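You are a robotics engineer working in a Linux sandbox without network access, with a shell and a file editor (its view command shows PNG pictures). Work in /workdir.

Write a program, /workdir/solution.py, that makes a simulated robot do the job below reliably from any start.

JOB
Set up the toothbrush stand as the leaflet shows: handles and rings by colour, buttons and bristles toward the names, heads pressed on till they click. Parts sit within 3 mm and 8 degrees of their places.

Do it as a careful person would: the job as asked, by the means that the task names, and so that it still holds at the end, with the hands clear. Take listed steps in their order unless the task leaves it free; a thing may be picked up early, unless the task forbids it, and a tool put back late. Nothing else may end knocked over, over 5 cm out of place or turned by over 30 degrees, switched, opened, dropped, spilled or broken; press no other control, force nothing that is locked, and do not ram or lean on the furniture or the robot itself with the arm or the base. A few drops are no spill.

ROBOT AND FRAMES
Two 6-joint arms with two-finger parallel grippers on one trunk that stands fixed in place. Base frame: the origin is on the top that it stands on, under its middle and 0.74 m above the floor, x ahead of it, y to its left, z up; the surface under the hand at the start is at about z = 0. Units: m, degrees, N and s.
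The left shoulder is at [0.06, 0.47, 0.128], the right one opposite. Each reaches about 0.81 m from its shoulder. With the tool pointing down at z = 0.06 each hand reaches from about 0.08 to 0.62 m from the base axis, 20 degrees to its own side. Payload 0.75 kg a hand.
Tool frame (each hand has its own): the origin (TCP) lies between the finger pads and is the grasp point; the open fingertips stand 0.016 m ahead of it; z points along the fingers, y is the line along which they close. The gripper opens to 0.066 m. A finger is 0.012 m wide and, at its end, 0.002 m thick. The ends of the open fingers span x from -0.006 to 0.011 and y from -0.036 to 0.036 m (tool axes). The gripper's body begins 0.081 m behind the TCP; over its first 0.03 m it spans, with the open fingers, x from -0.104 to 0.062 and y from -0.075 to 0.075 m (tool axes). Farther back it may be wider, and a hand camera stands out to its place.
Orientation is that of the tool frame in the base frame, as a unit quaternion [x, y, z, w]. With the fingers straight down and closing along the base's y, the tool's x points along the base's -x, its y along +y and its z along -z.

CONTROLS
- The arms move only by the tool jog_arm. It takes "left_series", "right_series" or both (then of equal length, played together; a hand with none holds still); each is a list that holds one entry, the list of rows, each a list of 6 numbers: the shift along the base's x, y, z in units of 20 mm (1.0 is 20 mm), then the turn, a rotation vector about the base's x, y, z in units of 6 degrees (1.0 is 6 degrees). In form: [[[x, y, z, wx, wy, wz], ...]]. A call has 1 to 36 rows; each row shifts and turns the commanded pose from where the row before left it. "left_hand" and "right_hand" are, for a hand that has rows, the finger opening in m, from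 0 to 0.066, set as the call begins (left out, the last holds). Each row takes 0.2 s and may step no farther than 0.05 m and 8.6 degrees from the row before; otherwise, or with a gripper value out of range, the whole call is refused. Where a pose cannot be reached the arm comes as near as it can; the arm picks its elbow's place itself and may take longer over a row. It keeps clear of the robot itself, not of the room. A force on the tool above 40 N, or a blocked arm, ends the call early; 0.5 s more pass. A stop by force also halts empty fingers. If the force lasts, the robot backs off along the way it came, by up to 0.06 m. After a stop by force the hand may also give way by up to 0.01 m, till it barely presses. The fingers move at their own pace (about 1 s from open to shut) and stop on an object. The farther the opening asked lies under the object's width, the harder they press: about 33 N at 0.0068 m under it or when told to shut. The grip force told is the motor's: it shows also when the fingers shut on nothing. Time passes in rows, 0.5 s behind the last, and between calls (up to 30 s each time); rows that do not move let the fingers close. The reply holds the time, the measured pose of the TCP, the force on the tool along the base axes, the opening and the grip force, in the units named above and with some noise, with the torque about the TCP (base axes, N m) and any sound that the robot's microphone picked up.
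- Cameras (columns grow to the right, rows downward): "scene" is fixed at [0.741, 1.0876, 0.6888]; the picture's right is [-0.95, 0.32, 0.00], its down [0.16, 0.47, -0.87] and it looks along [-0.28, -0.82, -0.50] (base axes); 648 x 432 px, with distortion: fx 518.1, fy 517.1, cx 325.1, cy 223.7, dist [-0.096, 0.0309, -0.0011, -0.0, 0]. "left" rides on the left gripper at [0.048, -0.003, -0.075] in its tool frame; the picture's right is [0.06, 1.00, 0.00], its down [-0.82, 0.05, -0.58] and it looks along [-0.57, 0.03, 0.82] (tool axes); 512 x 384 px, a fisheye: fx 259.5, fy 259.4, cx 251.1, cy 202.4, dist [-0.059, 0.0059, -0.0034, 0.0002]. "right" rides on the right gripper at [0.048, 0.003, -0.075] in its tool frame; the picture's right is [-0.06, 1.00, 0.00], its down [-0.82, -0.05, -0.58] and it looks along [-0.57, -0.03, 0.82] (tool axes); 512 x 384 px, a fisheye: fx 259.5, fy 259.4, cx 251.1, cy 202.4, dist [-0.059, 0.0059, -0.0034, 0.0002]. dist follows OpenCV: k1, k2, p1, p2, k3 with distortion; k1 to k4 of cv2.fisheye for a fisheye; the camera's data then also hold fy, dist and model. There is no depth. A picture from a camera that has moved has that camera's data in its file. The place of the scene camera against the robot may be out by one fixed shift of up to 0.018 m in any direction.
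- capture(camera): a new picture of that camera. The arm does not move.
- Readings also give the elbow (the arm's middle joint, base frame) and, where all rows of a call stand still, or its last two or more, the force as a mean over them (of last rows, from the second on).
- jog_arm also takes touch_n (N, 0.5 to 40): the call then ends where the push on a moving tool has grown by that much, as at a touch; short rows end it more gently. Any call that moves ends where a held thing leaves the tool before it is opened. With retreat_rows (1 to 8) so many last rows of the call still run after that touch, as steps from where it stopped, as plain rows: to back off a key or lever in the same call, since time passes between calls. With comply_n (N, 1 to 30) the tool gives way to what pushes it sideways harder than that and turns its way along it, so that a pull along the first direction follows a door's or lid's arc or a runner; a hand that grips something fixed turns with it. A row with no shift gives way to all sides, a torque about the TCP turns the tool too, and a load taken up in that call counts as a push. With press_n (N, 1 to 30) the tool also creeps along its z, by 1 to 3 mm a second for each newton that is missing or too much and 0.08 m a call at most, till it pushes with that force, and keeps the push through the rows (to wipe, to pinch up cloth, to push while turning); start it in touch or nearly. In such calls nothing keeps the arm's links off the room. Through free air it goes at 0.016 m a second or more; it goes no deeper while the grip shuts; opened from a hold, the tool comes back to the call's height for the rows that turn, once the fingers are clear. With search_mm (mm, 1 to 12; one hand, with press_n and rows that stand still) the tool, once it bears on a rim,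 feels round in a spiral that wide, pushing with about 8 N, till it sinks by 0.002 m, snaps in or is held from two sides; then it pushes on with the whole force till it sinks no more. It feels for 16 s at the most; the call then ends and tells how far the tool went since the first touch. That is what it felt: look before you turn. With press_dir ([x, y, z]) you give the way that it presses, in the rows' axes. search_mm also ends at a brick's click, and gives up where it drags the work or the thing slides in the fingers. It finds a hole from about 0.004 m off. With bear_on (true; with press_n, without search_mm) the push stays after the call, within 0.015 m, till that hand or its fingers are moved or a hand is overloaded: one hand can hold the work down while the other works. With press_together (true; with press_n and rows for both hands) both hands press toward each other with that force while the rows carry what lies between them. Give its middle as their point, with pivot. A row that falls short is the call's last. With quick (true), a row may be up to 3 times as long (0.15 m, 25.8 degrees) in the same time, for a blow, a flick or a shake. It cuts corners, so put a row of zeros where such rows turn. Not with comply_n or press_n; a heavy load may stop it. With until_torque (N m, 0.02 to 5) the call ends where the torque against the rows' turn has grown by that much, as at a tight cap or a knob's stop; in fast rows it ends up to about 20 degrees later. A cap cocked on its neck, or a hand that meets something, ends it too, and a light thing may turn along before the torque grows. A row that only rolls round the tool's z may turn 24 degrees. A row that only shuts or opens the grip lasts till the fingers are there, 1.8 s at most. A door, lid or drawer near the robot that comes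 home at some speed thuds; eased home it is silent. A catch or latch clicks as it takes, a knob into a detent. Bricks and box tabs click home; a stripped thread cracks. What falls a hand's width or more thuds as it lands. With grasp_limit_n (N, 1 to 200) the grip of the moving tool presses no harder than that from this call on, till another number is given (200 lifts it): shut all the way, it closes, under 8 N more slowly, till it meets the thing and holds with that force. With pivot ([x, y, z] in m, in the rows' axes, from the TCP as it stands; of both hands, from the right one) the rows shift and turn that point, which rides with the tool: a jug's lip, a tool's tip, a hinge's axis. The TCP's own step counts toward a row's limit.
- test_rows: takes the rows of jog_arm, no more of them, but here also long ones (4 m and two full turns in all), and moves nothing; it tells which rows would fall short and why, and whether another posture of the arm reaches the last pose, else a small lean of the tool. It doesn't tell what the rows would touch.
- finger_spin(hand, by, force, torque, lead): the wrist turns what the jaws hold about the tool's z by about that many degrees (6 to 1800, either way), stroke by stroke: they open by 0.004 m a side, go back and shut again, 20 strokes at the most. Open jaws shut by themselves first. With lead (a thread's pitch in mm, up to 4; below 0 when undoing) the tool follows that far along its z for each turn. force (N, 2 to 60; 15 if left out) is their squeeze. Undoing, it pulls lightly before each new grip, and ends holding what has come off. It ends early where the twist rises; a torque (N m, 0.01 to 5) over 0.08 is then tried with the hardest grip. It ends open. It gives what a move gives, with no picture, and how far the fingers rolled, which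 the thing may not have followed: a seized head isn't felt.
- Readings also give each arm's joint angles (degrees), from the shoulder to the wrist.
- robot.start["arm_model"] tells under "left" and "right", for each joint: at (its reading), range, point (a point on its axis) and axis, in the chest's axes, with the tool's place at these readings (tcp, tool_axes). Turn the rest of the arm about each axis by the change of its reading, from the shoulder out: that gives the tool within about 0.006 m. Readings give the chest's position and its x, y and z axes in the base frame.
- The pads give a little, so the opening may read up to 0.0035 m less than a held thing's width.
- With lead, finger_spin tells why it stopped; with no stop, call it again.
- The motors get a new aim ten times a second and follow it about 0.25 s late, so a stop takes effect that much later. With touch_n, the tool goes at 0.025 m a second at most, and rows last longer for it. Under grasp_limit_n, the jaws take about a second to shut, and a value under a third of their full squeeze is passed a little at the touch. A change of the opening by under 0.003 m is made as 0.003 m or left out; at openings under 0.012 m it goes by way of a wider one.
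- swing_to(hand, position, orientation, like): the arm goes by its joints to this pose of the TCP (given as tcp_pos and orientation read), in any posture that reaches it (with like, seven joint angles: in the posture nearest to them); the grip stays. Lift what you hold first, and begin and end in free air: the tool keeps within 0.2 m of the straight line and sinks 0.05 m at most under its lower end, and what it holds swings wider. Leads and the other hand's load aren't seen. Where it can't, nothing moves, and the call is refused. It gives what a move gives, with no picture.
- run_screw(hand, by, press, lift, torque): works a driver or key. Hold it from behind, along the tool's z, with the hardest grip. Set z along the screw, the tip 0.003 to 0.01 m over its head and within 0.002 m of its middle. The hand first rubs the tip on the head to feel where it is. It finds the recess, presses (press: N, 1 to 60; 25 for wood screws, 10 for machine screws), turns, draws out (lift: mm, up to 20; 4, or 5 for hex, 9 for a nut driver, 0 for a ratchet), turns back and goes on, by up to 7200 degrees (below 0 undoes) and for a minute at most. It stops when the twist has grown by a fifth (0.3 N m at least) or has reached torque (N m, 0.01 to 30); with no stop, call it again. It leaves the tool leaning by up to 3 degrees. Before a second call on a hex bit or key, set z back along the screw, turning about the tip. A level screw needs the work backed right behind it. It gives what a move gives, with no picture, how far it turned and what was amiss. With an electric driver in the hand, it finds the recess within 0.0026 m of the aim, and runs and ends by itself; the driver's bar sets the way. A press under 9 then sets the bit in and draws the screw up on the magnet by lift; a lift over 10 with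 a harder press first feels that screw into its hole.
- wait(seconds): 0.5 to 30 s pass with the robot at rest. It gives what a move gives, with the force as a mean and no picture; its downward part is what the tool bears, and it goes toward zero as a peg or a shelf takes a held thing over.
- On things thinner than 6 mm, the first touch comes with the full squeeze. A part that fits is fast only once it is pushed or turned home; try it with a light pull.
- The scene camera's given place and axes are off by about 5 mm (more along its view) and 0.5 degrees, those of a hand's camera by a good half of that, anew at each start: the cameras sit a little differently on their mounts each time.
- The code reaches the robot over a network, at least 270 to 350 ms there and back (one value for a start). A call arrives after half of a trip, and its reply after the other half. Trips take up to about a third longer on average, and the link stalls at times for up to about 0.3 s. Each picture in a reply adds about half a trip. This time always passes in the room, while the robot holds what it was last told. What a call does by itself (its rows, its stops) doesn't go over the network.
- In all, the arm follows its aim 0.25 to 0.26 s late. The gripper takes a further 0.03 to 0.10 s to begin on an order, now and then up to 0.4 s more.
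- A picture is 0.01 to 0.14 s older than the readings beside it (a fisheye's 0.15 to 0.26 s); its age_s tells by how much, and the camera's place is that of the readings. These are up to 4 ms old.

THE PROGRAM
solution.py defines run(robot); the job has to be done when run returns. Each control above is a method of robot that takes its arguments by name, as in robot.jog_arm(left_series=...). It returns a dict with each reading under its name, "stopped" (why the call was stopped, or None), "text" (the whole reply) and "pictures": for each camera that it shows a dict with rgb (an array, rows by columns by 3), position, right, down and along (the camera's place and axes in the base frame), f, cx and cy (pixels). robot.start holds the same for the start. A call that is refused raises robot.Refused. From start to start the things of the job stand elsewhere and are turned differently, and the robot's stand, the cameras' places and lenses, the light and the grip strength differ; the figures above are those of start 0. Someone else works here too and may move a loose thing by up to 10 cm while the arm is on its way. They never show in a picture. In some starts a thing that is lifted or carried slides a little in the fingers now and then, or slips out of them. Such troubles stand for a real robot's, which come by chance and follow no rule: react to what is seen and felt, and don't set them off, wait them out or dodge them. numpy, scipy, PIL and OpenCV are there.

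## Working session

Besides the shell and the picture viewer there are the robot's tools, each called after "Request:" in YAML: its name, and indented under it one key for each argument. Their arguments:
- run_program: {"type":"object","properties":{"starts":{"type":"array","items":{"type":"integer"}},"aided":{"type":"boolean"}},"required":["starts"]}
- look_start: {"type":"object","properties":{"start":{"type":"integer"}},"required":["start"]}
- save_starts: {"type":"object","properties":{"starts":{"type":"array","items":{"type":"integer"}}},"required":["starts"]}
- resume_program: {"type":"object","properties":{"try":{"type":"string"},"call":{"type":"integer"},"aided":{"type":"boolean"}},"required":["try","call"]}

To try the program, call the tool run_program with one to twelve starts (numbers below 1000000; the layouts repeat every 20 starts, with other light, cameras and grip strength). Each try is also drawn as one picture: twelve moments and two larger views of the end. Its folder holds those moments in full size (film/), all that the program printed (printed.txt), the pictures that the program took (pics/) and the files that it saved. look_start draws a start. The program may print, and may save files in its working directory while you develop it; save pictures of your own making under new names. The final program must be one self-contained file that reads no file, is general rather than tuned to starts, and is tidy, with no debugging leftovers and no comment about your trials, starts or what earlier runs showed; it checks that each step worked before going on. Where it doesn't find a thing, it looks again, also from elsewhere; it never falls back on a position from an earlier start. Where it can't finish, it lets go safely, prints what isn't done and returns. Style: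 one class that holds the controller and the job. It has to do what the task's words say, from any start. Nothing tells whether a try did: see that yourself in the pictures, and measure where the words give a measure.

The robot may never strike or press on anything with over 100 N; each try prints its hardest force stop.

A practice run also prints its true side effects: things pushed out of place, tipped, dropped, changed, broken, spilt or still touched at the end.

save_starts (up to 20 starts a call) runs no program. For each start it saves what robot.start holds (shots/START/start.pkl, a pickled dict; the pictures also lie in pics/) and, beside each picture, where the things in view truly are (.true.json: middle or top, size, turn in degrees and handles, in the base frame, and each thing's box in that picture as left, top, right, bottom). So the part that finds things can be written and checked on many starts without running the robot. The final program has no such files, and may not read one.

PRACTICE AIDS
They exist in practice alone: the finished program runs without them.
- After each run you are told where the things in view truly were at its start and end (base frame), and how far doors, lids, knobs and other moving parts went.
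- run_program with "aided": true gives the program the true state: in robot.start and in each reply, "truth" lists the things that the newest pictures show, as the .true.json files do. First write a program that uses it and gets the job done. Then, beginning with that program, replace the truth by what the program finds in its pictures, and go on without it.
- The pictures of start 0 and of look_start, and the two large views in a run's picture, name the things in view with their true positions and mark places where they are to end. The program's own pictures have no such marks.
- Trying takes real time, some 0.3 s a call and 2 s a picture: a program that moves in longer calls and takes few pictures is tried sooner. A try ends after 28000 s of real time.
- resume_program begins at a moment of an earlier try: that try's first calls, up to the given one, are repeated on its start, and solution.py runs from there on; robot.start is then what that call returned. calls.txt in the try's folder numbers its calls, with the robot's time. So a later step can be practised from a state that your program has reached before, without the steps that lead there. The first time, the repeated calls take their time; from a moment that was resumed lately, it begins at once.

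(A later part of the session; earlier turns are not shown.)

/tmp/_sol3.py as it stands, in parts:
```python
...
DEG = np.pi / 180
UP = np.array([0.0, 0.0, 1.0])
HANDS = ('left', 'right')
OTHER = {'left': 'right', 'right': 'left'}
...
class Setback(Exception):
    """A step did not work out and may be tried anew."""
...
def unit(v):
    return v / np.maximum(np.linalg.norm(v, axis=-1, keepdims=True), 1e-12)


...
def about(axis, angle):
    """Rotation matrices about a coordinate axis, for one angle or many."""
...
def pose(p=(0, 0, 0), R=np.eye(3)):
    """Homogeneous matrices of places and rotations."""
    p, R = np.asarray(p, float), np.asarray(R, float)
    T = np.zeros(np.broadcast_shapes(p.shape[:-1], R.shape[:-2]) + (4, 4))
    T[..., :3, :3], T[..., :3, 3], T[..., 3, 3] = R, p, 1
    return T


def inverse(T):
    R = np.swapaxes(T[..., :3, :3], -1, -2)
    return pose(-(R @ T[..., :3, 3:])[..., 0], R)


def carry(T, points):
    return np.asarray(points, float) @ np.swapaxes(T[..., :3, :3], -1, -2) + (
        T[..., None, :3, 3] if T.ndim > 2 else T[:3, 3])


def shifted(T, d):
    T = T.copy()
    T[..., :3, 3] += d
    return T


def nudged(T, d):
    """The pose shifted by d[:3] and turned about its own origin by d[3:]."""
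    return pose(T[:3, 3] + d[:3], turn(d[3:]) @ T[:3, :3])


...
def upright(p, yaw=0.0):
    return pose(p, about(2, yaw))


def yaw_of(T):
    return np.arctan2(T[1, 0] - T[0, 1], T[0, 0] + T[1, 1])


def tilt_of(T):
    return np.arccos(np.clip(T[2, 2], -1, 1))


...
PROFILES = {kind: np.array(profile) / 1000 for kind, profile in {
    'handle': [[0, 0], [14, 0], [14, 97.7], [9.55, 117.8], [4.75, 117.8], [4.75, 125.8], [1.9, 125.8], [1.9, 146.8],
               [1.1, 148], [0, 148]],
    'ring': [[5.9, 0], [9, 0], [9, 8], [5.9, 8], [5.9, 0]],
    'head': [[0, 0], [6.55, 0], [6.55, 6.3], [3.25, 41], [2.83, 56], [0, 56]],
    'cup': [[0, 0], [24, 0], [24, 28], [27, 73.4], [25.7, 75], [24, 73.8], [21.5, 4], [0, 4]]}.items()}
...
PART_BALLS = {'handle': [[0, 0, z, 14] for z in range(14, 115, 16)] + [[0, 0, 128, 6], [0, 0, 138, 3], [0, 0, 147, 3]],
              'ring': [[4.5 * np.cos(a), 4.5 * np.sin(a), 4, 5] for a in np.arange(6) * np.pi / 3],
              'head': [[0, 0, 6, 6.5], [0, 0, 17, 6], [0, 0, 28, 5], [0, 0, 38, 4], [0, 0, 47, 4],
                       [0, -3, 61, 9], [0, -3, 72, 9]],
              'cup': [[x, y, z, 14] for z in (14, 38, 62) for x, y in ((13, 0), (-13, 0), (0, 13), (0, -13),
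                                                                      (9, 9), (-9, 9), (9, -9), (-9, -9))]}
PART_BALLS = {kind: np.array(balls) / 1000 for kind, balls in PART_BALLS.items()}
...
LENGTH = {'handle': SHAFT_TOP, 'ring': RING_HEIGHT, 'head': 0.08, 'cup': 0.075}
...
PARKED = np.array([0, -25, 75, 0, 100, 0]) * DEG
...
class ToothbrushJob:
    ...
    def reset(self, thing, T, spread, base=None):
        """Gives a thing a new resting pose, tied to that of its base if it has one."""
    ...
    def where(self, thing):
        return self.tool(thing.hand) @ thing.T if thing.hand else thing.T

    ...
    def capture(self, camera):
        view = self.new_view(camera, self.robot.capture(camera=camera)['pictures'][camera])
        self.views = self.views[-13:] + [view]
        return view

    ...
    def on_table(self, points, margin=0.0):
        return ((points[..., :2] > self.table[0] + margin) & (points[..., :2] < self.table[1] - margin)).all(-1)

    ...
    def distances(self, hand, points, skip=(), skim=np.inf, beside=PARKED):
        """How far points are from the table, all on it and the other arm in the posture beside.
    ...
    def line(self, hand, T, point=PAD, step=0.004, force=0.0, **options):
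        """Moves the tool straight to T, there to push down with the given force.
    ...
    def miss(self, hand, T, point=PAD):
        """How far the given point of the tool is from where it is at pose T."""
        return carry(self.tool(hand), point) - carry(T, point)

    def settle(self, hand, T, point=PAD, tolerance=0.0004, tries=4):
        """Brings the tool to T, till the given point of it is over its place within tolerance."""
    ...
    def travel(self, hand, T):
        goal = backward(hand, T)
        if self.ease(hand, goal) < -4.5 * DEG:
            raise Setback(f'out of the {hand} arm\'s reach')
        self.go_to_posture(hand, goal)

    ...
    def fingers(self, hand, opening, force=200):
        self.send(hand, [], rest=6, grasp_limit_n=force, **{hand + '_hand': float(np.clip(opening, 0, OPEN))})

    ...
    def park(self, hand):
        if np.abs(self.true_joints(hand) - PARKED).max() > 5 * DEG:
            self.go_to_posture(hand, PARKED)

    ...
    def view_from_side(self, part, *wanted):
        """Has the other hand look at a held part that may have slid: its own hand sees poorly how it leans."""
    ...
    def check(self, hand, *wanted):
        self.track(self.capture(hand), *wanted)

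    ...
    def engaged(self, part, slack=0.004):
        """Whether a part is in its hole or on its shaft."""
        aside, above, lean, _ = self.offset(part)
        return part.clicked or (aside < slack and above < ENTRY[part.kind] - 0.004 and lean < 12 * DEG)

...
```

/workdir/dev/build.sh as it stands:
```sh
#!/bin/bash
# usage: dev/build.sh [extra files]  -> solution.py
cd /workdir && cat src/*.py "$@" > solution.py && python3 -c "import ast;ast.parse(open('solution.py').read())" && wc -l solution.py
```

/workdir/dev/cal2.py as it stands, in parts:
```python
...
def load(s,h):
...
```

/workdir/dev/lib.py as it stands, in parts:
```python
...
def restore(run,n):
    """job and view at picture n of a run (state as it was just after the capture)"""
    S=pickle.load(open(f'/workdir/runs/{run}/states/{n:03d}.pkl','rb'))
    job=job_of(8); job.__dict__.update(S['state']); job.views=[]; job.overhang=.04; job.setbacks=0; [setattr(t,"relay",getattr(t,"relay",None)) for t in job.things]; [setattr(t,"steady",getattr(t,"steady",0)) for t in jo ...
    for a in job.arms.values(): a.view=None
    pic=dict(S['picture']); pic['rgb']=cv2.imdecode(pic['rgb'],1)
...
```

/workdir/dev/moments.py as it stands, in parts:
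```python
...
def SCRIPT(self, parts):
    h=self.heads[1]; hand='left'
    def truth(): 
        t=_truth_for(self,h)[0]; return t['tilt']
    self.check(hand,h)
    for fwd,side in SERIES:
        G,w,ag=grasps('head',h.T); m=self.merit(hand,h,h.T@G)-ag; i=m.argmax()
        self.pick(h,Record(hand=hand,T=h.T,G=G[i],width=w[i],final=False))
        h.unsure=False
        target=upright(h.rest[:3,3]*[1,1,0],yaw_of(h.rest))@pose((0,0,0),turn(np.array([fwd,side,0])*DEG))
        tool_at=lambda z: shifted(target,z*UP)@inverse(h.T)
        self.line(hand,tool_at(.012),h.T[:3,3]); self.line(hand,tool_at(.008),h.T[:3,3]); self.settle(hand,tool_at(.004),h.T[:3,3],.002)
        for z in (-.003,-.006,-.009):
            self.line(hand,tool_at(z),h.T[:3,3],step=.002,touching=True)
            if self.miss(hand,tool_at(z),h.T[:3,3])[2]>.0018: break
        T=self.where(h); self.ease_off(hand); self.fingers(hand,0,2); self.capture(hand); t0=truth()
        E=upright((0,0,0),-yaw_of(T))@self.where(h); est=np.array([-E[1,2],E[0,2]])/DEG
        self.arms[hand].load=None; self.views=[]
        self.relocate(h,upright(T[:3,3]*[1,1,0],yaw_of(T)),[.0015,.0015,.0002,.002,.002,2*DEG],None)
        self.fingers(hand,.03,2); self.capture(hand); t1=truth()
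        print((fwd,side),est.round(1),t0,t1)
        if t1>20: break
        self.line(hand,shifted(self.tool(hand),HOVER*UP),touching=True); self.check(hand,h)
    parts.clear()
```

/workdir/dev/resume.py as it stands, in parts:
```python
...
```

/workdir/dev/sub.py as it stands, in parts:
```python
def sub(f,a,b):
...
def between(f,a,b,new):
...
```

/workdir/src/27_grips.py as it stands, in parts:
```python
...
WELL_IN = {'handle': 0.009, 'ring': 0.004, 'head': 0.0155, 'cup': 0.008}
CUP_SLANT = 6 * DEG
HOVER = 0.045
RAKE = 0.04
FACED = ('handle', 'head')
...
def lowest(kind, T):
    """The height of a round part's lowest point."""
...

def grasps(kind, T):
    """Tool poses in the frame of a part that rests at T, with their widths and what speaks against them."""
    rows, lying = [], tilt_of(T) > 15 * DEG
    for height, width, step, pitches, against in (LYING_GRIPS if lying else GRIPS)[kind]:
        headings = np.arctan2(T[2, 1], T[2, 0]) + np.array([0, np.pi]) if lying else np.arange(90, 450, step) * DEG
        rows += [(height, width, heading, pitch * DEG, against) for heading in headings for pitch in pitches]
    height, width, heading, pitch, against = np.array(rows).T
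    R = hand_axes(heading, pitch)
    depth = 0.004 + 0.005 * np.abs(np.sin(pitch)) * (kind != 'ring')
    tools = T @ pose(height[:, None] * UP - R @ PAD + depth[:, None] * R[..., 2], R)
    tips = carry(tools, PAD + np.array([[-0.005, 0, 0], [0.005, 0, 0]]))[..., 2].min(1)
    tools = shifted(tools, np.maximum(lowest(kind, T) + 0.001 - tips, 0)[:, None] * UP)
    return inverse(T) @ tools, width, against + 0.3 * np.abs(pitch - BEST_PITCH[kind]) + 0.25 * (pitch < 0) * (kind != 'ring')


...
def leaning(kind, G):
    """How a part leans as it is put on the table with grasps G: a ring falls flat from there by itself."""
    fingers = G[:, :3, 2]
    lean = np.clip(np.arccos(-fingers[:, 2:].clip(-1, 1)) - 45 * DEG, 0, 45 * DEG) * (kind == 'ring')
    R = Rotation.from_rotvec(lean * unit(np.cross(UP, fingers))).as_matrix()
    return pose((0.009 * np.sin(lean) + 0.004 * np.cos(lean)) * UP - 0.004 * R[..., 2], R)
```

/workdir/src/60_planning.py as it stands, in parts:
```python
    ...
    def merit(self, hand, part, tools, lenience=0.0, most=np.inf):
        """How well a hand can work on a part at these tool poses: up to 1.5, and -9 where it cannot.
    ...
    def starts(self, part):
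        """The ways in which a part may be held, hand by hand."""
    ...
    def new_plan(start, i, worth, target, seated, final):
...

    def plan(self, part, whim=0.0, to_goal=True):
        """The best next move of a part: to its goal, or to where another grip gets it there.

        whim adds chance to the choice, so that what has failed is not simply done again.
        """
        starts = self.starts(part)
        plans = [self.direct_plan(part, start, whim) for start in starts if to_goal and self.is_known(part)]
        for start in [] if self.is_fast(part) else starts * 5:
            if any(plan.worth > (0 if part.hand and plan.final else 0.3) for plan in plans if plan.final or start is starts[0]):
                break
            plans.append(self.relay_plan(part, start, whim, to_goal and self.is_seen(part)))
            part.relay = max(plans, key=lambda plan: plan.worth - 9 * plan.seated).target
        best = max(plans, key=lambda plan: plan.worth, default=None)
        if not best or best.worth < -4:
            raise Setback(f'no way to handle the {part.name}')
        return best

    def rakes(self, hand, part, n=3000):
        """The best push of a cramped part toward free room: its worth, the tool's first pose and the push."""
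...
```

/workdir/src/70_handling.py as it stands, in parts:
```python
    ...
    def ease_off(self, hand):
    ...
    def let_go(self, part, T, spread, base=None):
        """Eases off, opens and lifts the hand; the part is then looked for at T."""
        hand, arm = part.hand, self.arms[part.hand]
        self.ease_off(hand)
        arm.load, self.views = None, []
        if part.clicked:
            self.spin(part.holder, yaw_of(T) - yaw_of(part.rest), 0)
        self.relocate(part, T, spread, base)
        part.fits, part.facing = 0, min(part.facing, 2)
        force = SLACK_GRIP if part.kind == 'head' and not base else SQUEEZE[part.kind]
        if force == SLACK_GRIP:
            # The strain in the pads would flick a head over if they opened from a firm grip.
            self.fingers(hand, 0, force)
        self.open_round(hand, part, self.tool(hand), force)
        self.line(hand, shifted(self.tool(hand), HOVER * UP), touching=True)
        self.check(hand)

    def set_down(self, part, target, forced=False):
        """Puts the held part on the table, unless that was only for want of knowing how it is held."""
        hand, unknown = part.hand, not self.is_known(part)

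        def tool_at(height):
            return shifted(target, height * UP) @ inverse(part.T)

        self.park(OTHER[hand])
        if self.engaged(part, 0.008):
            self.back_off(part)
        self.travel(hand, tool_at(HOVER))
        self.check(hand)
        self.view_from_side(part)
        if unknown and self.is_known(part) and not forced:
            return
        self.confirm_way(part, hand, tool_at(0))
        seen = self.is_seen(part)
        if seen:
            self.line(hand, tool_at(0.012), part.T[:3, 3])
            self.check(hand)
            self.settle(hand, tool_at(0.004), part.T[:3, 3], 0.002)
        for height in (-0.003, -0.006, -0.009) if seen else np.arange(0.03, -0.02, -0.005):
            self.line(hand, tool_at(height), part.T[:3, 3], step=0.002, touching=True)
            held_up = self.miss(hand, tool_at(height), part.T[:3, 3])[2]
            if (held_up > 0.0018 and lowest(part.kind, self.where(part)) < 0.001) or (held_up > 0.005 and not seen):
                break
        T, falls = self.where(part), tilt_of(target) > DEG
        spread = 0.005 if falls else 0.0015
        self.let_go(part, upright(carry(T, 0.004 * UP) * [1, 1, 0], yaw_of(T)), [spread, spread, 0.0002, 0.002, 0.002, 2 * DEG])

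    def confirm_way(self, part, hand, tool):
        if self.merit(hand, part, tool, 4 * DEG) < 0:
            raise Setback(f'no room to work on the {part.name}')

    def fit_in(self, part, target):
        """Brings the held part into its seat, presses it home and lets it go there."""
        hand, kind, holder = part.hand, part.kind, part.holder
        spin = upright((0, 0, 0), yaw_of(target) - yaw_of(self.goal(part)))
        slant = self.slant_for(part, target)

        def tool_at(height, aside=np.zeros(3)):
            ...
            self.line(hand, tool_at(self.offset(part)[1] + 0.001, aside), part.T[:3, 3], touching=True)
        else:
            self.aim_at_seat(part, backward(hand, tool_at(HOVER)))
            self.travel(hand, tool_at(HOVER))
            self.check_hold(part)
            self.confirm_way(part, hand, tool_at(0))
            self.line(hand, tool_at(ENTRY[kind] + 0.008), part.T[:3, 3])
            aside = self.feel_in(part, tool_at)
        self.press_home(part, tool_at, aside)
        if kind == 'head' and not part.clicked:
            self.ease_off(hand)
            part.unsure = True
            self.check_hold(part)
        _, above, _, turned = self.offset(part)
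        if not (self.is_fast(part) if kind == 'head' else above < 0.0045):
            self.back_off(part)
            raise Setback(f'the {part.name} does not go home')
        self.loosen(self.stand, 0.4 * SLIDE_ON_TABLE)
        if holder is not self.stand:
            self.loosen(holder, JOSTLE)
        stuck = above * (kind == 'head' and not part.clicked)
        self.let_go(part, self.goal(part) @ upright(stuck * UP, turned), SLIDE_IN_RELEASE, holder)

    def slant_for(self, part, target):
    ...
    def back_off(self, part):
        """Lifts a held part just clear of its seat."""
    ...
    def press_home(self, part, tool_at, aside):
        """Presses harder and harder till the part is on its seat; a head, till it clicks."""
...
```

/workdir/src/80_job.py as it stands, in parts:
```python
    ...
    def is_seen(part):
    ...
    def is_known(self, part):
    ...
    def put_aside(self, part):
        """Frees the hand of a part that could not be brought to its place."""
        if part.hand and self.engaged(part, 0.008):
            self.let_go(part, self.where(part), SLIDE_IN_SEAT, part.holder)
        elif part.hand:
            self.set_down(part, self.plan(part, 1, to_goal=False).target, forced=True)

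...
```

Request:
resume_program:
  try: "030_start178"
  call: 497
  aided: true

```text
start 178: the program ran to its end; ended at 1526 s after 30 calls; force stops 0; side effects: none; picture: runs/037_start178/film.png
truly, at the start (base frame, m): toothbrush stand middle [0.481, -0.036, 0.015], turned 80.0 degrees; teal brush handle middle [0.341, -0.371, 0.08], turned 96.0 degrees; teal marker ring middle [0.491, 0.159, 0.016], turned 74.0 degrees; blue brush handle middle [0.453, -0.329, 0.08], turned 119.0 degrees; blue marker ring middle [0.331, 0.202, 0.016], turned 64.0 degrees; pink brush handle middle [0.285, -0.392, 0.08], turned 104.0 degrees; pink marker ring middle [0.635, 0.189, 0.004], turned 129.0 degrees; yellow brush handle middle [0.397, -0.35, 0.08], turned 126.0 degrees; yellow marker ring middle [0.387, 0.193, 0.016], turned -79.0 degrees; green rinse cup middle [0.498, 0.374, 0.038], turned -149.0 degrees; fresh brush head middle [0.545, 0.23, 0.052], turned 87.0 degrees; fresh brush head middle [0.485, 0.232, 0.052], turned 87.0 degrees; fresh brush head middle [0.425, 0.235, 0.052], turned 87.0 degrees; fresh brush head middle [0.365, 0.238, 0.052], turned 87.0 degrees; peg board middle [0.451, 0.206, 0.014], turned 87.0 degrees; leaflet middle [0.209, -0.05, 0.133], turned 91.0 degrees
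truly, at the end (base frame, m): toothbrush stand middle [0.481, -0.036, 0.015], turned 80.0 degrees; teal brush handle middle [0.459, -0.159, 0.084], turned 77.0 degrees; teal marker ring middle [0.459, -0.159, 0.132], turned 88.0 degrees; blue brush handle middle [0.468, -0.105, 0.084], turned 82.0 degrees; blue marker ring middle [0.468, -0.105, 0.132], turned 69.0 degrees; pink brush handle middle [0.479, -0.051, 0.084], turned 79.0 degrees; pink marker ring middle [0.479, -0.051, 0.132], turned 167.0 degrees; yellow brush handle middle [0.488, 0.004, 0.084], turned 80.0 degrees; yellow marker ring middle [0.489, 0.004, 0.132], turned 135.0 degrees; green rinse cup middle [0.498, 0.374, 0.038], turned -149.0 degrees; fresh brush head middle [0.535, 0.234, 0.052], turned 87.0 degrees; fresh brush head middle [0.422, 0.446, 0.006], turned -119.0 degrees; fresh brush head middle [0.415, 0.241, 0.052], turned 87.0 degrees; fresh brush head middle [0.49, 0.004, 0.178], turned 80.0 degrees; peg board middle [0.441, 0.211, 0.014], turned 87.0 degrees
(-3, 0) [-2.8 -0.6] 3 91
26 9 43s []
```

```bash
cd /workdir && sed -i 's/^SERIES=.*/SERIES=[(1.5,3.2),(1.5,-2),(1.5,4),(1.5,-3),(1.5,5),(1.5,-4),(1.5,6)]/' dev/moments.py && dev/build.sh dev/aid.py dev/trace.py dev/resume.py dev/moments.py
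```

```text
2790 solution.py
```

Request:
resume_program:
  try: "030_start178"
  call: 497
  aided: true

```text
start 178: the program ran to its end; ended at 1685 s after 113 calls; force stops 0; side effects: none; picture: runs/038_start178/film.png
truly, at the start (base frame, m): toothbrush stand middle [0.481, -0.036, 0.015], turned 80.0 degrees; teal brush handle middle [0.341, -0.371, 0.08], turned 96.0 degrees; teal marker ring middle [0.491, 0.159, 0.016], turned 74.0 degrees; blue brush handle middle [0.453, -0.329, 0.08], turned 119.0 degrees; blue marker ring middle [0.331, 0.202, 0.016], turned 64.0 degrees; pink brush handle middle [0.285, -0.392, 0.08], turned 104.0 degrees; pink marker ring middle [0.635, 0.189, 0.004], turned 129.0 degrees; yellow brush handle middle [0.397, -0.35, 0.08], turned 126.0 degrees; yellow marker ring middle [0.387, 0.193, 0.016], turned -79.0 degrees; green rinse cup middle [0.498, 0.374, 0.038], turned -149.0 degrees; fresh brush head middle [0.545, 0.23, 0.052], turned 87.0 degrees; fresh brush head middle [0.485, 0.232, 0.052], turned 87.0 degrees; fresh brush head middle [0.425, 0.235, 0.052], turned 87.0 degrees; fresh brush head middle [0.365, 0.238, 0.052], turned 87.0 degrees; peg board middle [0.451, 0.206, 0.014], turned 87.0 degrees; leaflet middle [0.209, -0.05, 0.133], turned 91.0 degrees
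truly, at the end (base frame, m): toothbrush stand middle [0.481, -0.036, 0.015], turned 80.0 degrees; teal brush handle middle [0.459, -0.159, 0.084], turned 77.0 degrees; teal marker ring middle [0.459, -0.159, 0.132], turned 88.0 degrees; blue brush handle middle [0.468, -0.105, 0.084], turned 82.0 degrees; blue marker ring middle [0.468, -0.105, 0.132], turned 69.0 degrees; pink brush handle middle [0.479, -0.051, 0.084], turned 79.0 degrees; pink marker ring middle [0.479, -0.051, 0.132], turned 167.0 degrees; yellow brush handle middle [0.488, 0.004, 0.084], turned 80.0 degrees; yellow marker ring middle [0.489, 0.004, 0.132], turned 135.0 degrees; green rinse cup middle [0.498, 0.374, 0.038], turned -149.0 degrees; fresh brush head middle [0.535, 0.234, 0.052], turned 87.0 degrees; fresh brush head middle [0.407, 0.457, 0.006], turned 52.0 degrees; fresh brush head middle [0.415, 0.241, 0.052], turned 87.0 degrees; fresh brush head middle [0.49, 0.004, 0.178], turned 80.0 degrees; peg board middle [0.441, 0.211, 0.014], turned 87.0 degrees
(1.5, 3.2) [2.3 2. ] 3 2
(1.5, -2) [ 3.5 -2.7] 5 1
(1.5, 4) [2.  3.5] 4 2
(1.5, -3) [ 2.6 -2.8] 4 7
~~~~~~~~~~^^^^^^^^^^^^^^^^^^^^^^^^^^^^^
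  File "solution.py", line 2710, in _tracked
    try: _track(job, view, *wanted)
         ~~~~~~^^^^^^^^^^^^^^^^^^^^
  File "solution.py", line 1892, in track
    raise Setback('something is not where it was')
<run_path>.Setback: something is not where it was

109 31 176s []
```

```bash
cd /workdir && python3 - <<'EOF'
s=open('dev/moments.py').read()
s=s.replace("self.fingers(hand,.03,2); self.capture(hand); t1=truth()","ws=[]\n        for w in (.0142,.018,.03): self.fingers(hand,w,2); ws.append(self.arms[hand].opening)\n        self.capture(hand); t1=truth()")
s=s.replace("t0,t1)","t0,t1,ws[:2])")
import re
s=re.sub('SERIES=.*','SERIES=[(1.5,-3),(1.5,4.5),(1.5,-4),(-2,3),(1.5,5.5),(1.5,-5),(-3,-2),(-3,0)]',s)
open('dev/moments.py','w').write(s)
EOF
dev/build.sh dev/aid.py dev/trace.py dev/resume.py dev/moments.py
```

```text
2792 solution.py
```

Request:
resume_program:
  try: "030_start178"
  call: 497
  aided: true

```text
start 178: the program ran to its end; ended at 1637 s after 88 calls; force stops 0; side effects: none; picture: runs/039_start178/film.png
truly, at the start (base frame, m): toothbrush stand middle [0.481, -0.036, 0.015], turned 80.0 degrees; teal brush handle middle [0.341, -0.371, 0.08], turned 96.0 degrees; teal marker ring middle [0.491, 0.159, 0.016], turned 74.0 degrees; blue brush handle middle [0.453, -0.329, 0.08], turned 119.0 degrees; blue marker ring middle [0.331, 0.202, 0.016], turned 64.0 degrees; pink brush handle middle [0.285, -0.392, 0.08], turned 104.0 degrees; pink marker ring middle [0.635, 0.189, 0.004], turned 129.0 degrees; yellow brush handle middle [0.397, -0.35, 0.08], turned 126.0 degrees; yellow marker ring middle [0.387, 0.193, 0.016], turned -79.0 degrees; green rinse cup middle [0.498, 0.374, 0.038], turned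 -149.0 degrees; fresh brush head middle [0.545, 0.23, 0.052], turned 87.0 degrees; fresh brush head middle [0.485, 0.232, 0.052], turned 87.0 degrees; fresh brush head middle [0.425, 0.235, 0.052], turned 87.0 degrees; fresh brush head middle [0.365, 0.238, 0.052], turned 87.0 degrees; peg board middle [0.451, 0.206, 0.014], turned 87.0 degrees; leaflet middle [0.209, -0.05, 0.133], turned 91.0 degrees
truly, at the end (base frame, m): toothbrush stand middle [0.481, -0.036, 0.015], turned 80.0 degrees; teal brush handle middle [0.459, -0.159, 0.084], turned 77.0 degrees; teal marker ring middle [0.459, -0.159, 0.132], turned 88.0 degrees; blue brush handle middle [0.468, -0.105, 0.084], turned 82.0 degrees; blue marker ring middle [0.468, -0.105, 0.132], turned 69.0 degrees; pink brush handle middle [0.479, -0.051, 0.084], turned 79.0 degrees; pink marker ring middle [0.479, -0.051, 0.132], turned 167.0 degrees; yellow brush handle middle [0.488, 0.004, 0.084], turned 80.0 degrees; yellow marker ring middle [0.489, 0.004, 0.132], turned 135.0 degrees; green rinse cup middle [0.498, 0.374, 0.038], turned -149.0 degrees; fresh brush head middle [0.535, 0.234, 0.052], turned 87.0 degrees; fresh brush head middle [0.402, 0.457, 0.008], turned 108.0 degrees; fresh brush head middle [0.415, 0.241, 0.052], turned 87.0 degrees; fresh brush head middle [0.49, 0.004, 0.178], turned 80.0 degrees; peg board middle [0.441, 0.211, 0.014], turned 87.0 degrees
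(1.5, -3) [ 1.9 -3.6] 4 1 [0.0148, 0.0177]
(1.5, 4.5) [1.7 3.8] 4 0 [0.0148, 0.0177]
(1.5, -4) [ 2.6 -5.3] 6 86 [0.0148, 0.0177]
84 23 133s []
```

```bash
cd /workdir && python3 - <<'EOF'
exec(open('/workdir/dev/sub.py').read())
sub('27_grips.py','''    """How a part leans as it is put on the table with grasps G: a ring falls flat from there by itself."""
    fingers = G[:, :3, 2]
    lean = np.clip(np.arccos(-fingers[:, 2:].clip(-1, 1)) - 45 * DEG, 0, 45 * DEG) * (kind == 'ring')
    R = Rotation.from_rotvec(lean * unit(np.cross(UP, fingers))).as_matrix()
''','''    """How a part leans as it is put on the table with grasps G.

    A ring falls flat from there by itself. A head nods a little toward its bristles, since from a
    backward lean it would rock over.
    """
    fingers = G[:, :3, 2]
    lean = np.clip(np.arccos(-fingers[:, 2:].clip(-1, 1)) - 45 * DEG, 0, 45 * DEG) * (kind == 'ring')
    R = Rotation.from_rotvec(lean * unit(np.cross(UP, fingers))).as_matrix() @ about(0, HEAD_NOD * (kind == 'head'))
''')
sub('27_grips.py','''CUP_SLANT = 6 * DEG
''','''CUP_SLANT = 6 * DEG
HEAD_NOD = 1.2 * DEG
''')
sub('70_handling.py','''        """Eases off, opens and lifts the hand; the part is then looked for at T."""
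        hand, arm = part.hand, self.arms[part.hand]
        self.ease_off(hand)
''','''        """Opens and lifts the hand; the part is then looked for at T."""
        hand, arm = part.hand, self.arms[part.hand]
''')
sub('70_handling.py','''            # The strain in the pads would flick a head over if they opened from a firm grip.
            self.fingers(hand, 0, force)
''','''            # Pads that spring open flick a head over; opened step by step they calm its rocking.
            for opening in (0, arm.opening + 0.0045, arm.opening + 0.008):
                self.fingers(hand, opening, force)
''')
between('70_handling.py','''    def set_down(self''','''    def confirm_way(''','''    def set_down(self, part, target, forced=False):
        """Puts the held part on the table, unless that was only for want of knowing how it is held."""
        hand, unknown = part.hand, not self.is_known(part)
        self.park(OTHER[hand])
        if self.engaged(part, 0.008):
            self.back_off(part)
        self.travel(hand, self.tool_over(part, target, HOVER))
        self.check(hand)
        self.view_from_side(part)
        if unknown and self.is_known(part) and not forced:
            return
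        self.confirm_way(part, hand, self.tool_over(part, target, 0))
        aim = target
        for _ in range(3):
            self.touch_down(part, aim)
            askew = np.cross(self.where(part)[:3, 2], target[:3, 2])
            if part.kind != 'head' or is_lying(target) or np.linalg.norm(askew) < 1.3 * DEG:
                break
            aim = nudged(aim, np.r_[0, 0, 0, 0.7 * askew])
        T = self.where(part)
        spread = 0.005 if tilt_of(target) > 3 * DEG else 0.0015
        T = T if is_lying(target) else upright(carry(T, 0.004 * UP) * [1, 1, 0], yaw_of(T))
        self.let_go(part, T, [spread, spread, 0.0002, 0.002, 0.002, 2 * DEG])

    @staticmethod
    def tool_over(part, target, height):
        """The pose of the tool that holds a part so high over the pose target."""
        return shifted(target, height * UP) @ inverse(part.T)

    def touch_down(self, part, target):
        """Lowers the held part till the table bears it."""
        hand, seen = part.hand, self.is_seen(part)
        if seen:
            self.line(hand, self.tool_over(part, target, 0.012), part.T[:3, 3])
            self.check(hand)
            self.settle(hand, self.tool_over(part, target, 0.004), part.T[:3, 3], 0.002)
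        for height in (-0.003, -0.006, -0.009) if seen else np.arange(0.03, -0.02, -0.005):
            tool = self.tool_over(part, target, height)
            self.line(hand, tool, part.T[:3, 3], step=0.002, touching=True)
            held_up = self.miss(hand, tool, part.T[:3, 3])[2]
            if (held_up > 0.0018 and lowest(part.kind, self.where(part)) < 0.001) or (held_up > 0.005 and not seen):
                break
        self.ease_off(hand)

''')
sub('70_handling.py','''        self.press_home(part, tool_at, aside)
        if kind == 'head' and not part.clicked:
            self.ease_off(hand)
            part.unsure = True''','''        self.press_home(part, tool_at, aside)
        if kind == 'head' and not part.clicked:
            self.ease_off(hand)
            part.unsure = True''')
sub('70_handling.py','''        stuck = above * (kind == 'head' and not part.clicked)
''','''        stuck = above * (kind == 'head' and not part.clicked)
        self.ease_off(hand)
''')
sub('80_job.py','''        if part.hand and self.engaged(part, 0.008):
            self.let_go(''','''        if part.hand and self.engaged(part, 0.008):
            self.ease_off(part.hand)
            self.let_go(''')
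EOF
cat dev/sub.py; grep -n "tilt_of" src/*.py | cut -c1-190; grep -n -B2 -A3 "def confirm_way" src/70_handling.py
```

```text
def sub(f,a,b):
    f=f if f.startswith('/') else '/workdir/'+('' if '/' in f else 'src/')+f
    s=open(f).read(); assert s.count(a)==1,(f,s.count(a),a); open(f,'w').write(s.replace(a,b))
def between(f,a,b,new):
    f='/workdir/'+('' if '/' in f else 'src/')+f; s=open(f).read(); i=s.index(a); j=s.index(b,i+1) if b else len(s); open(f,'w').write(s[:i]+new+s[j:])
src/10_base.py:93:def tilt_of(T):
src/27_grips.py:39:    return T[2, 3] + (z * T[2, 2] - radius * np.sin(tilt_of(T))).min()
src/27_grips.py:44:    rows, lying = [], tilt_of(T) > 15 * DEG
src/40_finding.py:109:        tilt = np.round(tilt_of(T) / (np.pi / 2)) % 2 * np.pi / 2
src/40_finding.py:188:        tilt = tilt_of(T)
src/57_tracking.py:126:        if thing.kind in FACED and tilt_of(self.where(thing)) < 15 * DEG:
src/57_tracking.py:159:            facing = part.kind in FACED and tilt_of(part.T) < 15 * DEG and part.facing < 2 + seated
src/60_planning.py:17:        return np.hypot(T[0, 3], T[1, 3]), T[2, 3], tilt_of(T), yaw_of(T) * (part.kind in FACED)
src/60_planning.py:92:        for T in [part.T] + [part.T @ RING_FLIPPED] * int(part.kind == 'ring' and tilt_of(part.T) > 70 * DEG):
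src/70_handling.py:104:        spread = 0.005 if tilt_of(target) > 3 * DEG else 0.0015
src/80_job.py:57:                steady = tilt_of(part.T) > 45 * DEG or (part.kind in ('ring', 'cup') and not self.engaged(part, 0.008))
126-        self.ease_off(hand)
127-
128:    def confirm_way(self, part, hand, tool):
129-        if self.merit(hand, part, tool, 4 * DEG) < 0:
130-            raise Setback(f'no room to work on the {part.name}')
131-
```

```bash
cd /workdir && sed -n 140,264p src/57_tracking.py
```

```text
        return carry(thing.T, np.array([0.35, 0.7, 1.0])[:, None] * LENGTH[thing.kind] * UP)

    def facing_features(self, part):
        """Points and normals of the places where a part may show which way it faces."""
        if part.kind == 'head':
            return carry(part.T, [[0, 0, 0.092], [0, 0, 0.094]]), np.array([UP, UP])
        angles = np.zeros(1) if part.facing else np.arange(0, 360, 45) * DEG
        radial = np.c_[np.sin(angles), -np.cos(angles), 0 * angles]
        return carry(part.T, 0.017 * radial + BUTTON_Z * UP), unit(radial + 0.35 * UP) @ part.T[:3, :3].T

    def hands_for(self, point):
        return sorted(HANDS, key=lambda hand: abs(np.linalg.norm(point - SHOULDER[hand]) - 0.35))

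    def study(self, part):
        """Looks at a part from close by, till two views agree on where it is and which way it faces."""
        views, hands = [], self.hands_for(part.T[:3, 3])
        worn, seated = self.is_worn(part), part.base is part.holder
        unsettled = part.kind == 'ring' and not worn
        for attempt in range(12):
            facing = part.kind in FACED and tilt_of(part.T) < 15 * DEG and part.facing < 2 + seated
            if part.fits > (not worn) and not facing and not unsettled:
                return
            points, normals = self.facing_features(part) if facing and attempt % 4 < 3 else (self.features(part), None)
            view = self.look(hands[attempt // 4 % 2], points, (0.12, 0.2 + 0.01 * attempt), views=views, normals=normals,
                             skip=self.riders(part.holder if worn else part) * (normals is None))
            if view is None:
                continue
            views.append(view)
            self.track(view, part, *[part.holder] * worn)
            if len(views) in (2, 5) and not seated and (unsettled or not part.fits):
                unsettled = False
                if not self.find(part, views):
                    raise Setback(f'the {part.name} is not where it seemed to be')
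                part.fits = sum(self.observe(seen, part) == FITTED for seen in views)
            if facing and part.kind == 'head' and not part.facing and len(views) > 1:
                self.face_head(views, part)
        part.fits += seated and not part.missed and part.holder is not self.stand
        if not part.fits:
            part.lost = True
            raise Setback(f'the {part.name} cannot be made out')

    def confirm(self, thing):
        """Looks whether a thing is still where it was."""
        views = []
        for hand in np.repeat(self.hands_for(thing.T[:3, 3]), 2):
            view = self.look(str(hand), self.features(thing), (0.2, 0.38), views=views)
            if view:
                views.append(view)
                self.track(view, thing)
                if thing.verdict == FITTED:
                    return
        thing.lost = True

    def locate(self):
        """Looks for what is lost: first at what it sat on, then round where it was last, then all over the table."""
        for thing in self.things:
            if thing.lost and thing.base and not thing.excused and not self.bases(thing)[-1].lost:
                thing.excused = True
                self.confirm(self.bases(thing)[-1])
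        for attempt in range(10):
            lost = [thing for thing in self.things if thing.lost and thing not in self.given_up]
            if lost and self.views:
                lowest_lost = [thing for thing in lost if not any(base in lost for base in self.bases(thing))]
                self.find_all(lowest_lost, self.views, 0.02 * attempt)
                lost = [thing for thing in lost if thing.lost]
            self.ceiling = max([HEIGHTS[thing.kind] for thing in lost], default=0)
            if not lost:
                return
            last, points = lost[0].T[:3, 3], self.table_points(0.04)
            close = np.linalg.norm((points - last)[:, :2], axis=1) < 0.1 + 0.04 * attempt
            points = points[close] if attempt < 6 and last[2] > -0.5 and close.any() else self.table_points(0.07)
            for hand in self.hands_for(last)[:1 + (attempt > 1)]:
                view = self.look(hand, points, (0.22, 0.4) if attempt < 4 else (0.3, 0.55), views=self.views)
                if view and not self.stand.lost:
                    self.observe(view, self.stand)
            if attempt == 2:
                self.capture('scene')
        self.given_up += lost
        self.ceiling = 0

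    def survey(self):
        """Lifts the hands, looks the table over from above, and sets both arms by the stand."""
        for hand in HANDS:
            self.fingers(hand, OPEN)
            self.rise(hand, HEIGHTS['leaflet'] + 0.05)
        for hand in HANDS:
            self.park(hand)
            self.fit_fingers(self.capture(hand))
        self.views = []
        self.find_table([self.capture('scene')])
        for attempt in range(6):
            place, score = max((self.search(self.stand, [view]) for view in self.views), key=lambda found: found[1])
            points = self.table_points(0.06)
            points = points[(np.abs(points[:, 1]) < 0.5) & (points[:, 0] > -0.1)]
            if score > FOUND['stand']:
                points = np.vstack([points[np.abs(points[:, 0] - place[0, 3]) < 0.3],
                                    carry(place, np.linspace([-0.16, 0, 0.035], [0.16, 0, 0.035], 40))])
            for hand in HANDS:
                for _ in range(1 if attempt else 3):
                    view = self.look(hand, points, (0.35, 0.6), views=[view for view in self.views if view.name == hand])
                    if view:
                        self.fit_fingers(view)
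            agreed = [view.name for view in self.find_stand(self.views)]
            if all(hand in agreed for hand in HANDS):
                break
        if self.stand.lost:
            raise Setback('the stand cannot be found')
        self.find_table(self.views)
        self.locate()
        heads = [head for head in self.heads if head.base is self.board]
        if sum(carry(inverse(self.board.T), head.T[:3, 3])[0] for head in heads) < 0:
            self.spin(self.board, np.pi, 0)
        for head in heads:
            self.spin(head, yaw_of(self.board.T) - yaw_of(head.T), 10 * DEG)

    def calibrate(self, hand):
        """Looks at the stand from several sides, which tells what is wrong in the arm's readings."""
        self.locate()
        views = []
        for _ in range(4):
            view = self.look(hand, self.features(self.stand), (0.16, 0.3), views=views)
            if view:
                views.append(view)
                self.fit_fingers(view)
                self.track(view, self.stand)
```

```bash
cd /workdir && python3 - <<'EOF'
exec(open('/workdir/dev/sub.py').read())
sub('27_grips.py','''def grasps(kind, T):''','''def is_lying(T):
    return tilt_of(T) > 55 * DEG


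def grasps(kind, T):''')
sub('80_job.py','''tilt_of(part.T) > 45 * DEG or''','''is_lying(part.T) or''')
sub('60_planning.py','''    def plan(self, part''','''    def turning_plan(self, part, start):
        """The best way to lay a lying part down anew, so turned that it can then be taken and stood up."""
        rest = part.rest if part.hand else start.T
        spots, cramped = self.spots(part, start.hand)
        middle = carry(rest, LENGTH[part.kind] / 2 * UP)
        targets = spots @ shifted(rest, [-middle[0], -middle[1], -lowest(part.kind, rest)])
        G = grasps(part.kind, rest)[0]
        G = G[(G[:, 2, 0] > 0.8) & (G[:, 2, 2] < -0.2)]
        onward = np.max([self.merit(hand, part, targets[:, None] @ G).min(1) for hand in HANDS], 0)
        worth = np.minimum(self.merit(start.hand, part, targets[:, None] @ start.G, most=4), start.merit) - start.against
        free = self.distances(start.hand, carry(targets, PART_BALLS[part.kind][:, :3]), [part], 0) - PART_BALLS[part.kind][:, 3]
        worth += (np.minimum(onward - 1.5, 0) - 0.4 * cramped - 9 * (free.min(1) < 0.015))[:, None]
        i, k = np.unravel_index(worth.argmax(), worth.shape)
        return self.new_plan(start, k, worth[i, k], targets[i], False, False)

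    def plan(self, part''')
sub('60_planning.py','''        best = max(plans, key=lambda plan: plan.worth, default=None)
        if not best or best.worth < -4:
            raise Setback(f'no way to handle the {part.name}')
        return best
''','''        plans = [plan for plan in plans if plan.worth > -4]
        if not plans and is_lying(part.rest if part.hand else part.T):
            plans = [self.turning_plan(part, start) for start in starts]
        best = max(plans, key=lambda plan: plan.worth, default=None)
        if not best or best.worth < -4:
            raise Setback(f'no way to handle the {part.name}')
        return best
''')
EOF
cat >> /tmp/t180.py <<'EOF'
    G,w,a=grasps('head',h.T)
    for g,x in zip(G,a): print(g[2,:3].round(2),x.round(2),(h.T@g)[2,2].round(2))
EOF
OMP_NUM_THREADS=1 python3 /tmp/t180.py | tail -42
```

```text
  pitch -90 h 0.04 merit 1.50 against 2.07
  pitch -75 h 0.038 merit 1.50 against 2.00
  pitch -60 h 0.036 merit 1.28 against 1.92
no way to handle the head
10.713281154632568
no way to handle the head
10.944471597671509
no way to handle the head
10.68646764755249
-8.649612404390178 [np.float64(-11.62), np.float64(-11.62), np.float64(-11.62), np.float64(-11.62)]
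[ 1.  0. -0.] 1.87 -1.0
[ 0.97  0.   -0.26] 1.8 -0.97
[ 0.87  0.   -0.5 ] 1.72 -0.87
[ 0.71  0.   -0.71] 1.64 -0.71
[-0.71  0.   -0.71] 1.28 0.71
[-0.87  0.   -0.5 ] 1.36 0.87
[-0.97  0.   -0.26] 1.44 0.97
[-1.  0.  0.] 1.52 1.0
[ 1. -0. -0.] 1.87 1.0
[ 0.97 -0.   -0.26] 1.8 0.97
[ 0.87 -0.   -0.5 ] 1.72 0.87
[ 0.71 -0.   -0.71] 1.64 0.71
[-0.71 -0.   -0.71] 1.28 -0.71
[-0.87 -0.   -0.5 ] 1.36 -0.87
[-0.97 -0.   -0.26] 1.44 -0.97
[-1. -0.  0.] 1.52 -1.0
[ 1.  0. -0.] 2.07 -1.0
[ 0.97  0.   -0.26] 2.0 -0.97
[ 0.87  0.   -0.5 ] 1.92 -0.87
[ 0.71  0.   -0.71] 1.84 -0.71
[-0.71  0.   -0.71] 1.48 0.71
[-0.87  0.   -0.5 ] 1.56 0.87
[-0.97  0.   -0.26] 1.64 0.97
[-1.  0.  0.] 1.72 1.0
[ 1. -0. -0.] 2.07 1.0
[ 0.97 -0.   -0.26] 2.0 0.97
[ 0.87 -0.   -0.5 ] 1.92 0.87
[ 0.71 -0.   -0.71] 1.84 0.71
[-0.71 -0.   -0.71] 1.48 -0.71
[-0.87 -0.   -0.5 ] 1.56 -0.87
[-0.97 -0.   -0.26] 1.64 -0.97
[-1. -0.  0.] 1.72 -1.0
```

```bash
cd /workdir && python3 - <<'EOF'
exec(open('/workdir/dev/sub.py').read())
sub('60_planning.py','''        G = G[(G[:, 2, 0] > 0.8) & (G[:, 2, 2] < -0.2)]
''','''        # With these grips, from above, the camera is on top and the hand slants down once the part stands.
        G = G[((rest @ G)[:, 2, 2] < 0) & (G[:, 2, 0] < -0.8) & (G[:, 2, 2] < -0.2)]
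''')
EOF
cat > /tmp/tly.py <<'EOF'
exec(open('/workdir/dev/lib.py').read())
def lying(kind,p,axis_yaw,roll):
    z=np.array([np.cos(axis_yaw),np.sin(axis_yaw),0]); y=np.cross(z,UP); R=np.c_[np.cross(y,z),y,z]@about(2,roll)
    return pose(np.r_[p,PROFILES[kind][:,0].max()]-LENGTH[kind]/2*z,R)
run,n,kind,N=sys.argv[1],int(sys.argv[2]),sys.argv[3],int(sys.argv[4])
job,v=restore(run,n); rng=np.random.default_rng(1)
for a in job.arms.values():
    a.q=PARKED.copy()
    if a.load: job.reset(a.load,a.load.rest,[.001]*6); a.load=None
part=[t for t in job.things if t.kind==kind and t.base is not t.holder][0]
src,goal=part.T[:2,3].copy(),job.goal(part)[:2,3]; job.setbacks=3; out=[]
while len(out)<N:
    T=lying(kind,src+(goal-src)*rng.random()+rng.normal(0,.06,2),rng.uniform(-np.pi,np.pi),rng.choice([0,np.pi]))
    B=PART_BALLS[kind]; P=carry(T,B[:,:3])
    if (job.distances('left',P,[part],0)-B[:,3]).min()<0 or not job.on_table(P,0.0).all(): continue
    job.reset(part,T,[.001]*6); part.fits=3; part.facing=0; part.relay=None; story=''
    for step in range(5):
        if not job.starts(part):
            w,tool,push,hand=max((job.rakes(h,part)+(h,) for h in HANDS),key=lambda o:o[0])
            if w<0: story+='X'; break
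            part.T=shifted(part.T,push*.75); story+='r'; continue
        try: p=job.plan(part,.2)
        except Setback: story+='N'; break
        story+='F' if p.final else 't' if is_lying(p.target) else 'S'
        if not is_lying(p.target): break
        part.T=p.target
    out.append(story)
    if story[-1] not in 'FS': print('  ',story,P.mean(0).round(3),np.round(np.arctan2(T[1,2],T[0,2])/DEG),flush=True)
print(run,kind,' '.join(out))
EOF
grep -n "bring head\|bring cup\|bring .hand" runs/030_start178/trace.txt runs/030_start161/trace.txt runs/027_start126/trace.txt -A2 | grep '#' | cut -c1-50 | tr '\n' ';'
export OMP_NUM_THREADS=1; python3 /tmp/t180.py | sed -n 12,18p
```

```text
runs/030_start178/trace.txt-46-   #18 r bloc:F tha;runs/030_start178/trace.txt-317-   #131 l stan:T(0;runs/030_start178/trace.txt-360-   #146 l boar:F c;runs/030_start178/trace.txt-475-   #191 l boar:F h;runs/030_start161/trace.txt-46-   #18 l stan:F(0.3;runs/030_start161/trace.txt-83-   #32 l stan:F(0.2;runs/030_start161/trace.txt-295-   #114 r boar:F h;runs/030_start161/trace.txt-372-   #141 r boar:F c;runs/027_start126/trace.txt-51-   #19 r bloc:F tha;runs/027_start126/trace.txt-95-   #37 r stan:F(0.7;runs/027_start126/trace.txt-125-   #48 r leaf:T bo;runs/027_start126/trace.txt-303-   #115 l boar:F c;runs/027_start126/trace.txt-341-   #128 l boar:F c;left -0.2950589592585542 False [0.3898 0.02   0.0065]
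10.629686117172241
left -0.2950589592585542 False [0.3802 0.01   0.0065]
10.453431129455566
left -0.2950589592585542 False [0.4005 0.0214 0.0065]
10.887324571609497
-8.649612404390178 [np.float64(-11.62), np.float64(-11.62), np.float64(-11.62), np.float64(-11.62)]
```

```bash
cd /workdir && export OMP_NUM_THREADS=1; (for a in "030_start178 172 head" "030_start161 141 head" "027_start126 128 head" "030_start178 18 handle"; do python3 /tmp/tly.py $a 20; done > /tmp/o1 2>&1 &  for a in "030_start161 32 handle" "027_start126 37 handle" "030_start178 191 cup" "030_start161 141 cup" "027_start126 128 cup"; do python3 /tmp/tly.py $a 16; done > /tmp/o2 2>&1; wait); cat /tmp/o1 /tmp/o2
```

```text
Still running in the background as job /tmp/bash_jobs.1000/e5b44b1a5eec (pid 4285).
```

```bash
cat /tmp/o1 /tmp/o2
```

```text
   X [0.575 0.008 0.007] -166.0
   X [ 0.627 -0.021  0.007] -12.0
   rrrrr [0.431 0.139 0.007] 167.0
030_start178 head S X S S tS S S tS S S S tS tS S S X S rrrrr S S
   X [ 0.023 -0.06   0.007] -157.0
   X [0.058 0.016 0.007] 122.0
   rrrX [ 0.112 -0.309  0.007] -168.0
   X [ 0.052 -0.031  0.007] -103.0
030_start161 head tS X X tS tS S S tS rrrX tS X rtS tS S tS rS S S S tS
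   X [0.308 0.015 0.007] 142.0
   X [0.061 0.328 0.007] 50.0
027_start126 head tS S rS X S S S S S S S S S X S tS tS tS S S
   X [0.091 0.408 0.014] 50.0
030_start161 handle S S tS S S S S S S S S X S S S S
027_start126 handle S S S S S S S S S S S S S S S S
   X [0.464 0.279 0.027] 18.0
   X [0.532 0.283 0.027] -35.0
   X [0.498 0.188 0.027] 115.0
   X [0.513 0.155 0.027] 142.0
   X [0.499 0.162 0.027] -28.0
030_start178 cup X F X F F F X F F F X F F F F X
   X [ 0.25  -0.026  0.027] 162.0
   X [ 0.219 -0.168  0.027] 136.0
   X [0.266 0.046 0.027] -140.0
030_start161 cup X S S S S F X F F F S F S S X S
   X [0.283 0.115 0.027] 162.0
   X [0.183 0.171 0.027] 18.0
   X [0.077 0.347 0.027] 136.0
   X [0.17  0.176 0.027] -87.0
   X [0.239 0.315 0.027] -140.0
027_start126 cup X X S S F X S F X X S S S S S F
```

```bash
cd /workdir && for d in runs/0[12]*/ runs/03[0-2]*/; do if [ -f $d/trace.txt ]; then n=$(grep -c SETBACK $d/trace.txt); if [ $n -gt 0 ]; then echo "$(basename $d): $(grep SETBACK $d/trace.txt | cut -d' ' -f3- | cut -c1-36 | uniq | head -5 | tr '\n' ';')"; fi; fi; done | tail -32; grep -l "left the tool" runs/*/trace.txt; cat /tmp/o1 | tail -3
```

```text
018_start20: head: the head does not go in;head: the left arm was stopped: stop;head: something is not where it was;head: no way to handle the head;head: the head does not go in;
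018_start22: teal ring: the left arm was stopped:;head: the left arm did not arrive;head: the left arm was stopped: stop;head: the left arm did not arrive;cup: the left arm did not arrive;
018_start28: teal handle: the left arm was stoppe;teal ring: the right arm did not arr;blue ring: the right arm did not arr;blue ring: the right arm was stopped;blue ring: the right arm did not arr;
018_start30: head: the head does not go in;head: the teal handle cannot be made;head: the left arm was stopped: stop;head: no way to handle the head;cup: the cup does not go in;
019_start22: something is not where it was;the head is not where it seemed to b;the right arm fell short;something is not where it was;
019_start28: something is not where it was;the left arm fell short;something is not where it was;the left arm did not arrive;
020_start60: something is in the right hand's way;the pink ring has moved in the finge;
020_start68: the right arm fell short;no free way for the left arm;something is not where it was;the head is not where it seemed to b;no way to handle the head;
022_start69: something is not where it was;no way to handle the blue ring;something is not where it was;no way to handle the blue ring;no free way for the right arm;
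022_start88: something is not where it was;no free way for the right arm;the cup has moved in the fingers;something is not where it was;
023_start82: no free way for the left arm;no room to work on the teal ring;the grip on the head is amiss;
023_start83: something is not where it was;
023_start85: the teal ring does not go in;no way to handle the blue ring;something is not where it was;the grip on the head is amiss;something is not where it was;
023_start92: the teal handle has moved in the fin;something is in the left hand's way;the left arm was stopped: stopped in;something is in the left hand's way;the left arm was stopped: stopped in;
024_start85: something is not where it was;the right arm was stopped: stopped i;
024_start92: no free way for the left arm;something is not where it was;
025_start101: something is not where it was;
025_start105: something is not where it was;
026_start131: something is in the left hand's way;something is in the cup's way;
027_start126: something is not where it was;
027_start127: the right arm did not arrive;something is not where it was;
027_start129: no free way for the left arm;something is not where it was;the head does not go home;the yellow handle cannot be made out;the right arm was stopped: stopped i;
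028_start133: the grip on the head is amiss;
028_start149: no free way for the left arm;
029_start155: something is not where it was;no way to handle the blue ring;
030_start169: no room to work on the head;
030_start171: something is not where it was;no way to handle the head;
030_start177: something is in the right hand's way;no way to handle the blue handle;
030_start179: something is not where it was;the yellow ring is not where it seem;the yellow ring cannot be made out;something is not where it was;the yellow ring cannot be made out;
031_start171: no way to handle the head;the right arm was stopped: stopped i;
runs/009_start11/trace.txt
runs/018_start20/trace.txt
runs/018_start30/trace.txt
runs/023_start85/trace.txt
runs/023_start92/trace.txt
runs/027_start129/trace.txt
   X [0.308 0.015 0.007] 142.0
   X [0.061 0.328 0.007] 50.0
027_start126 head tS S rS X S S S S S S S S S X S tS tS tS S S
```

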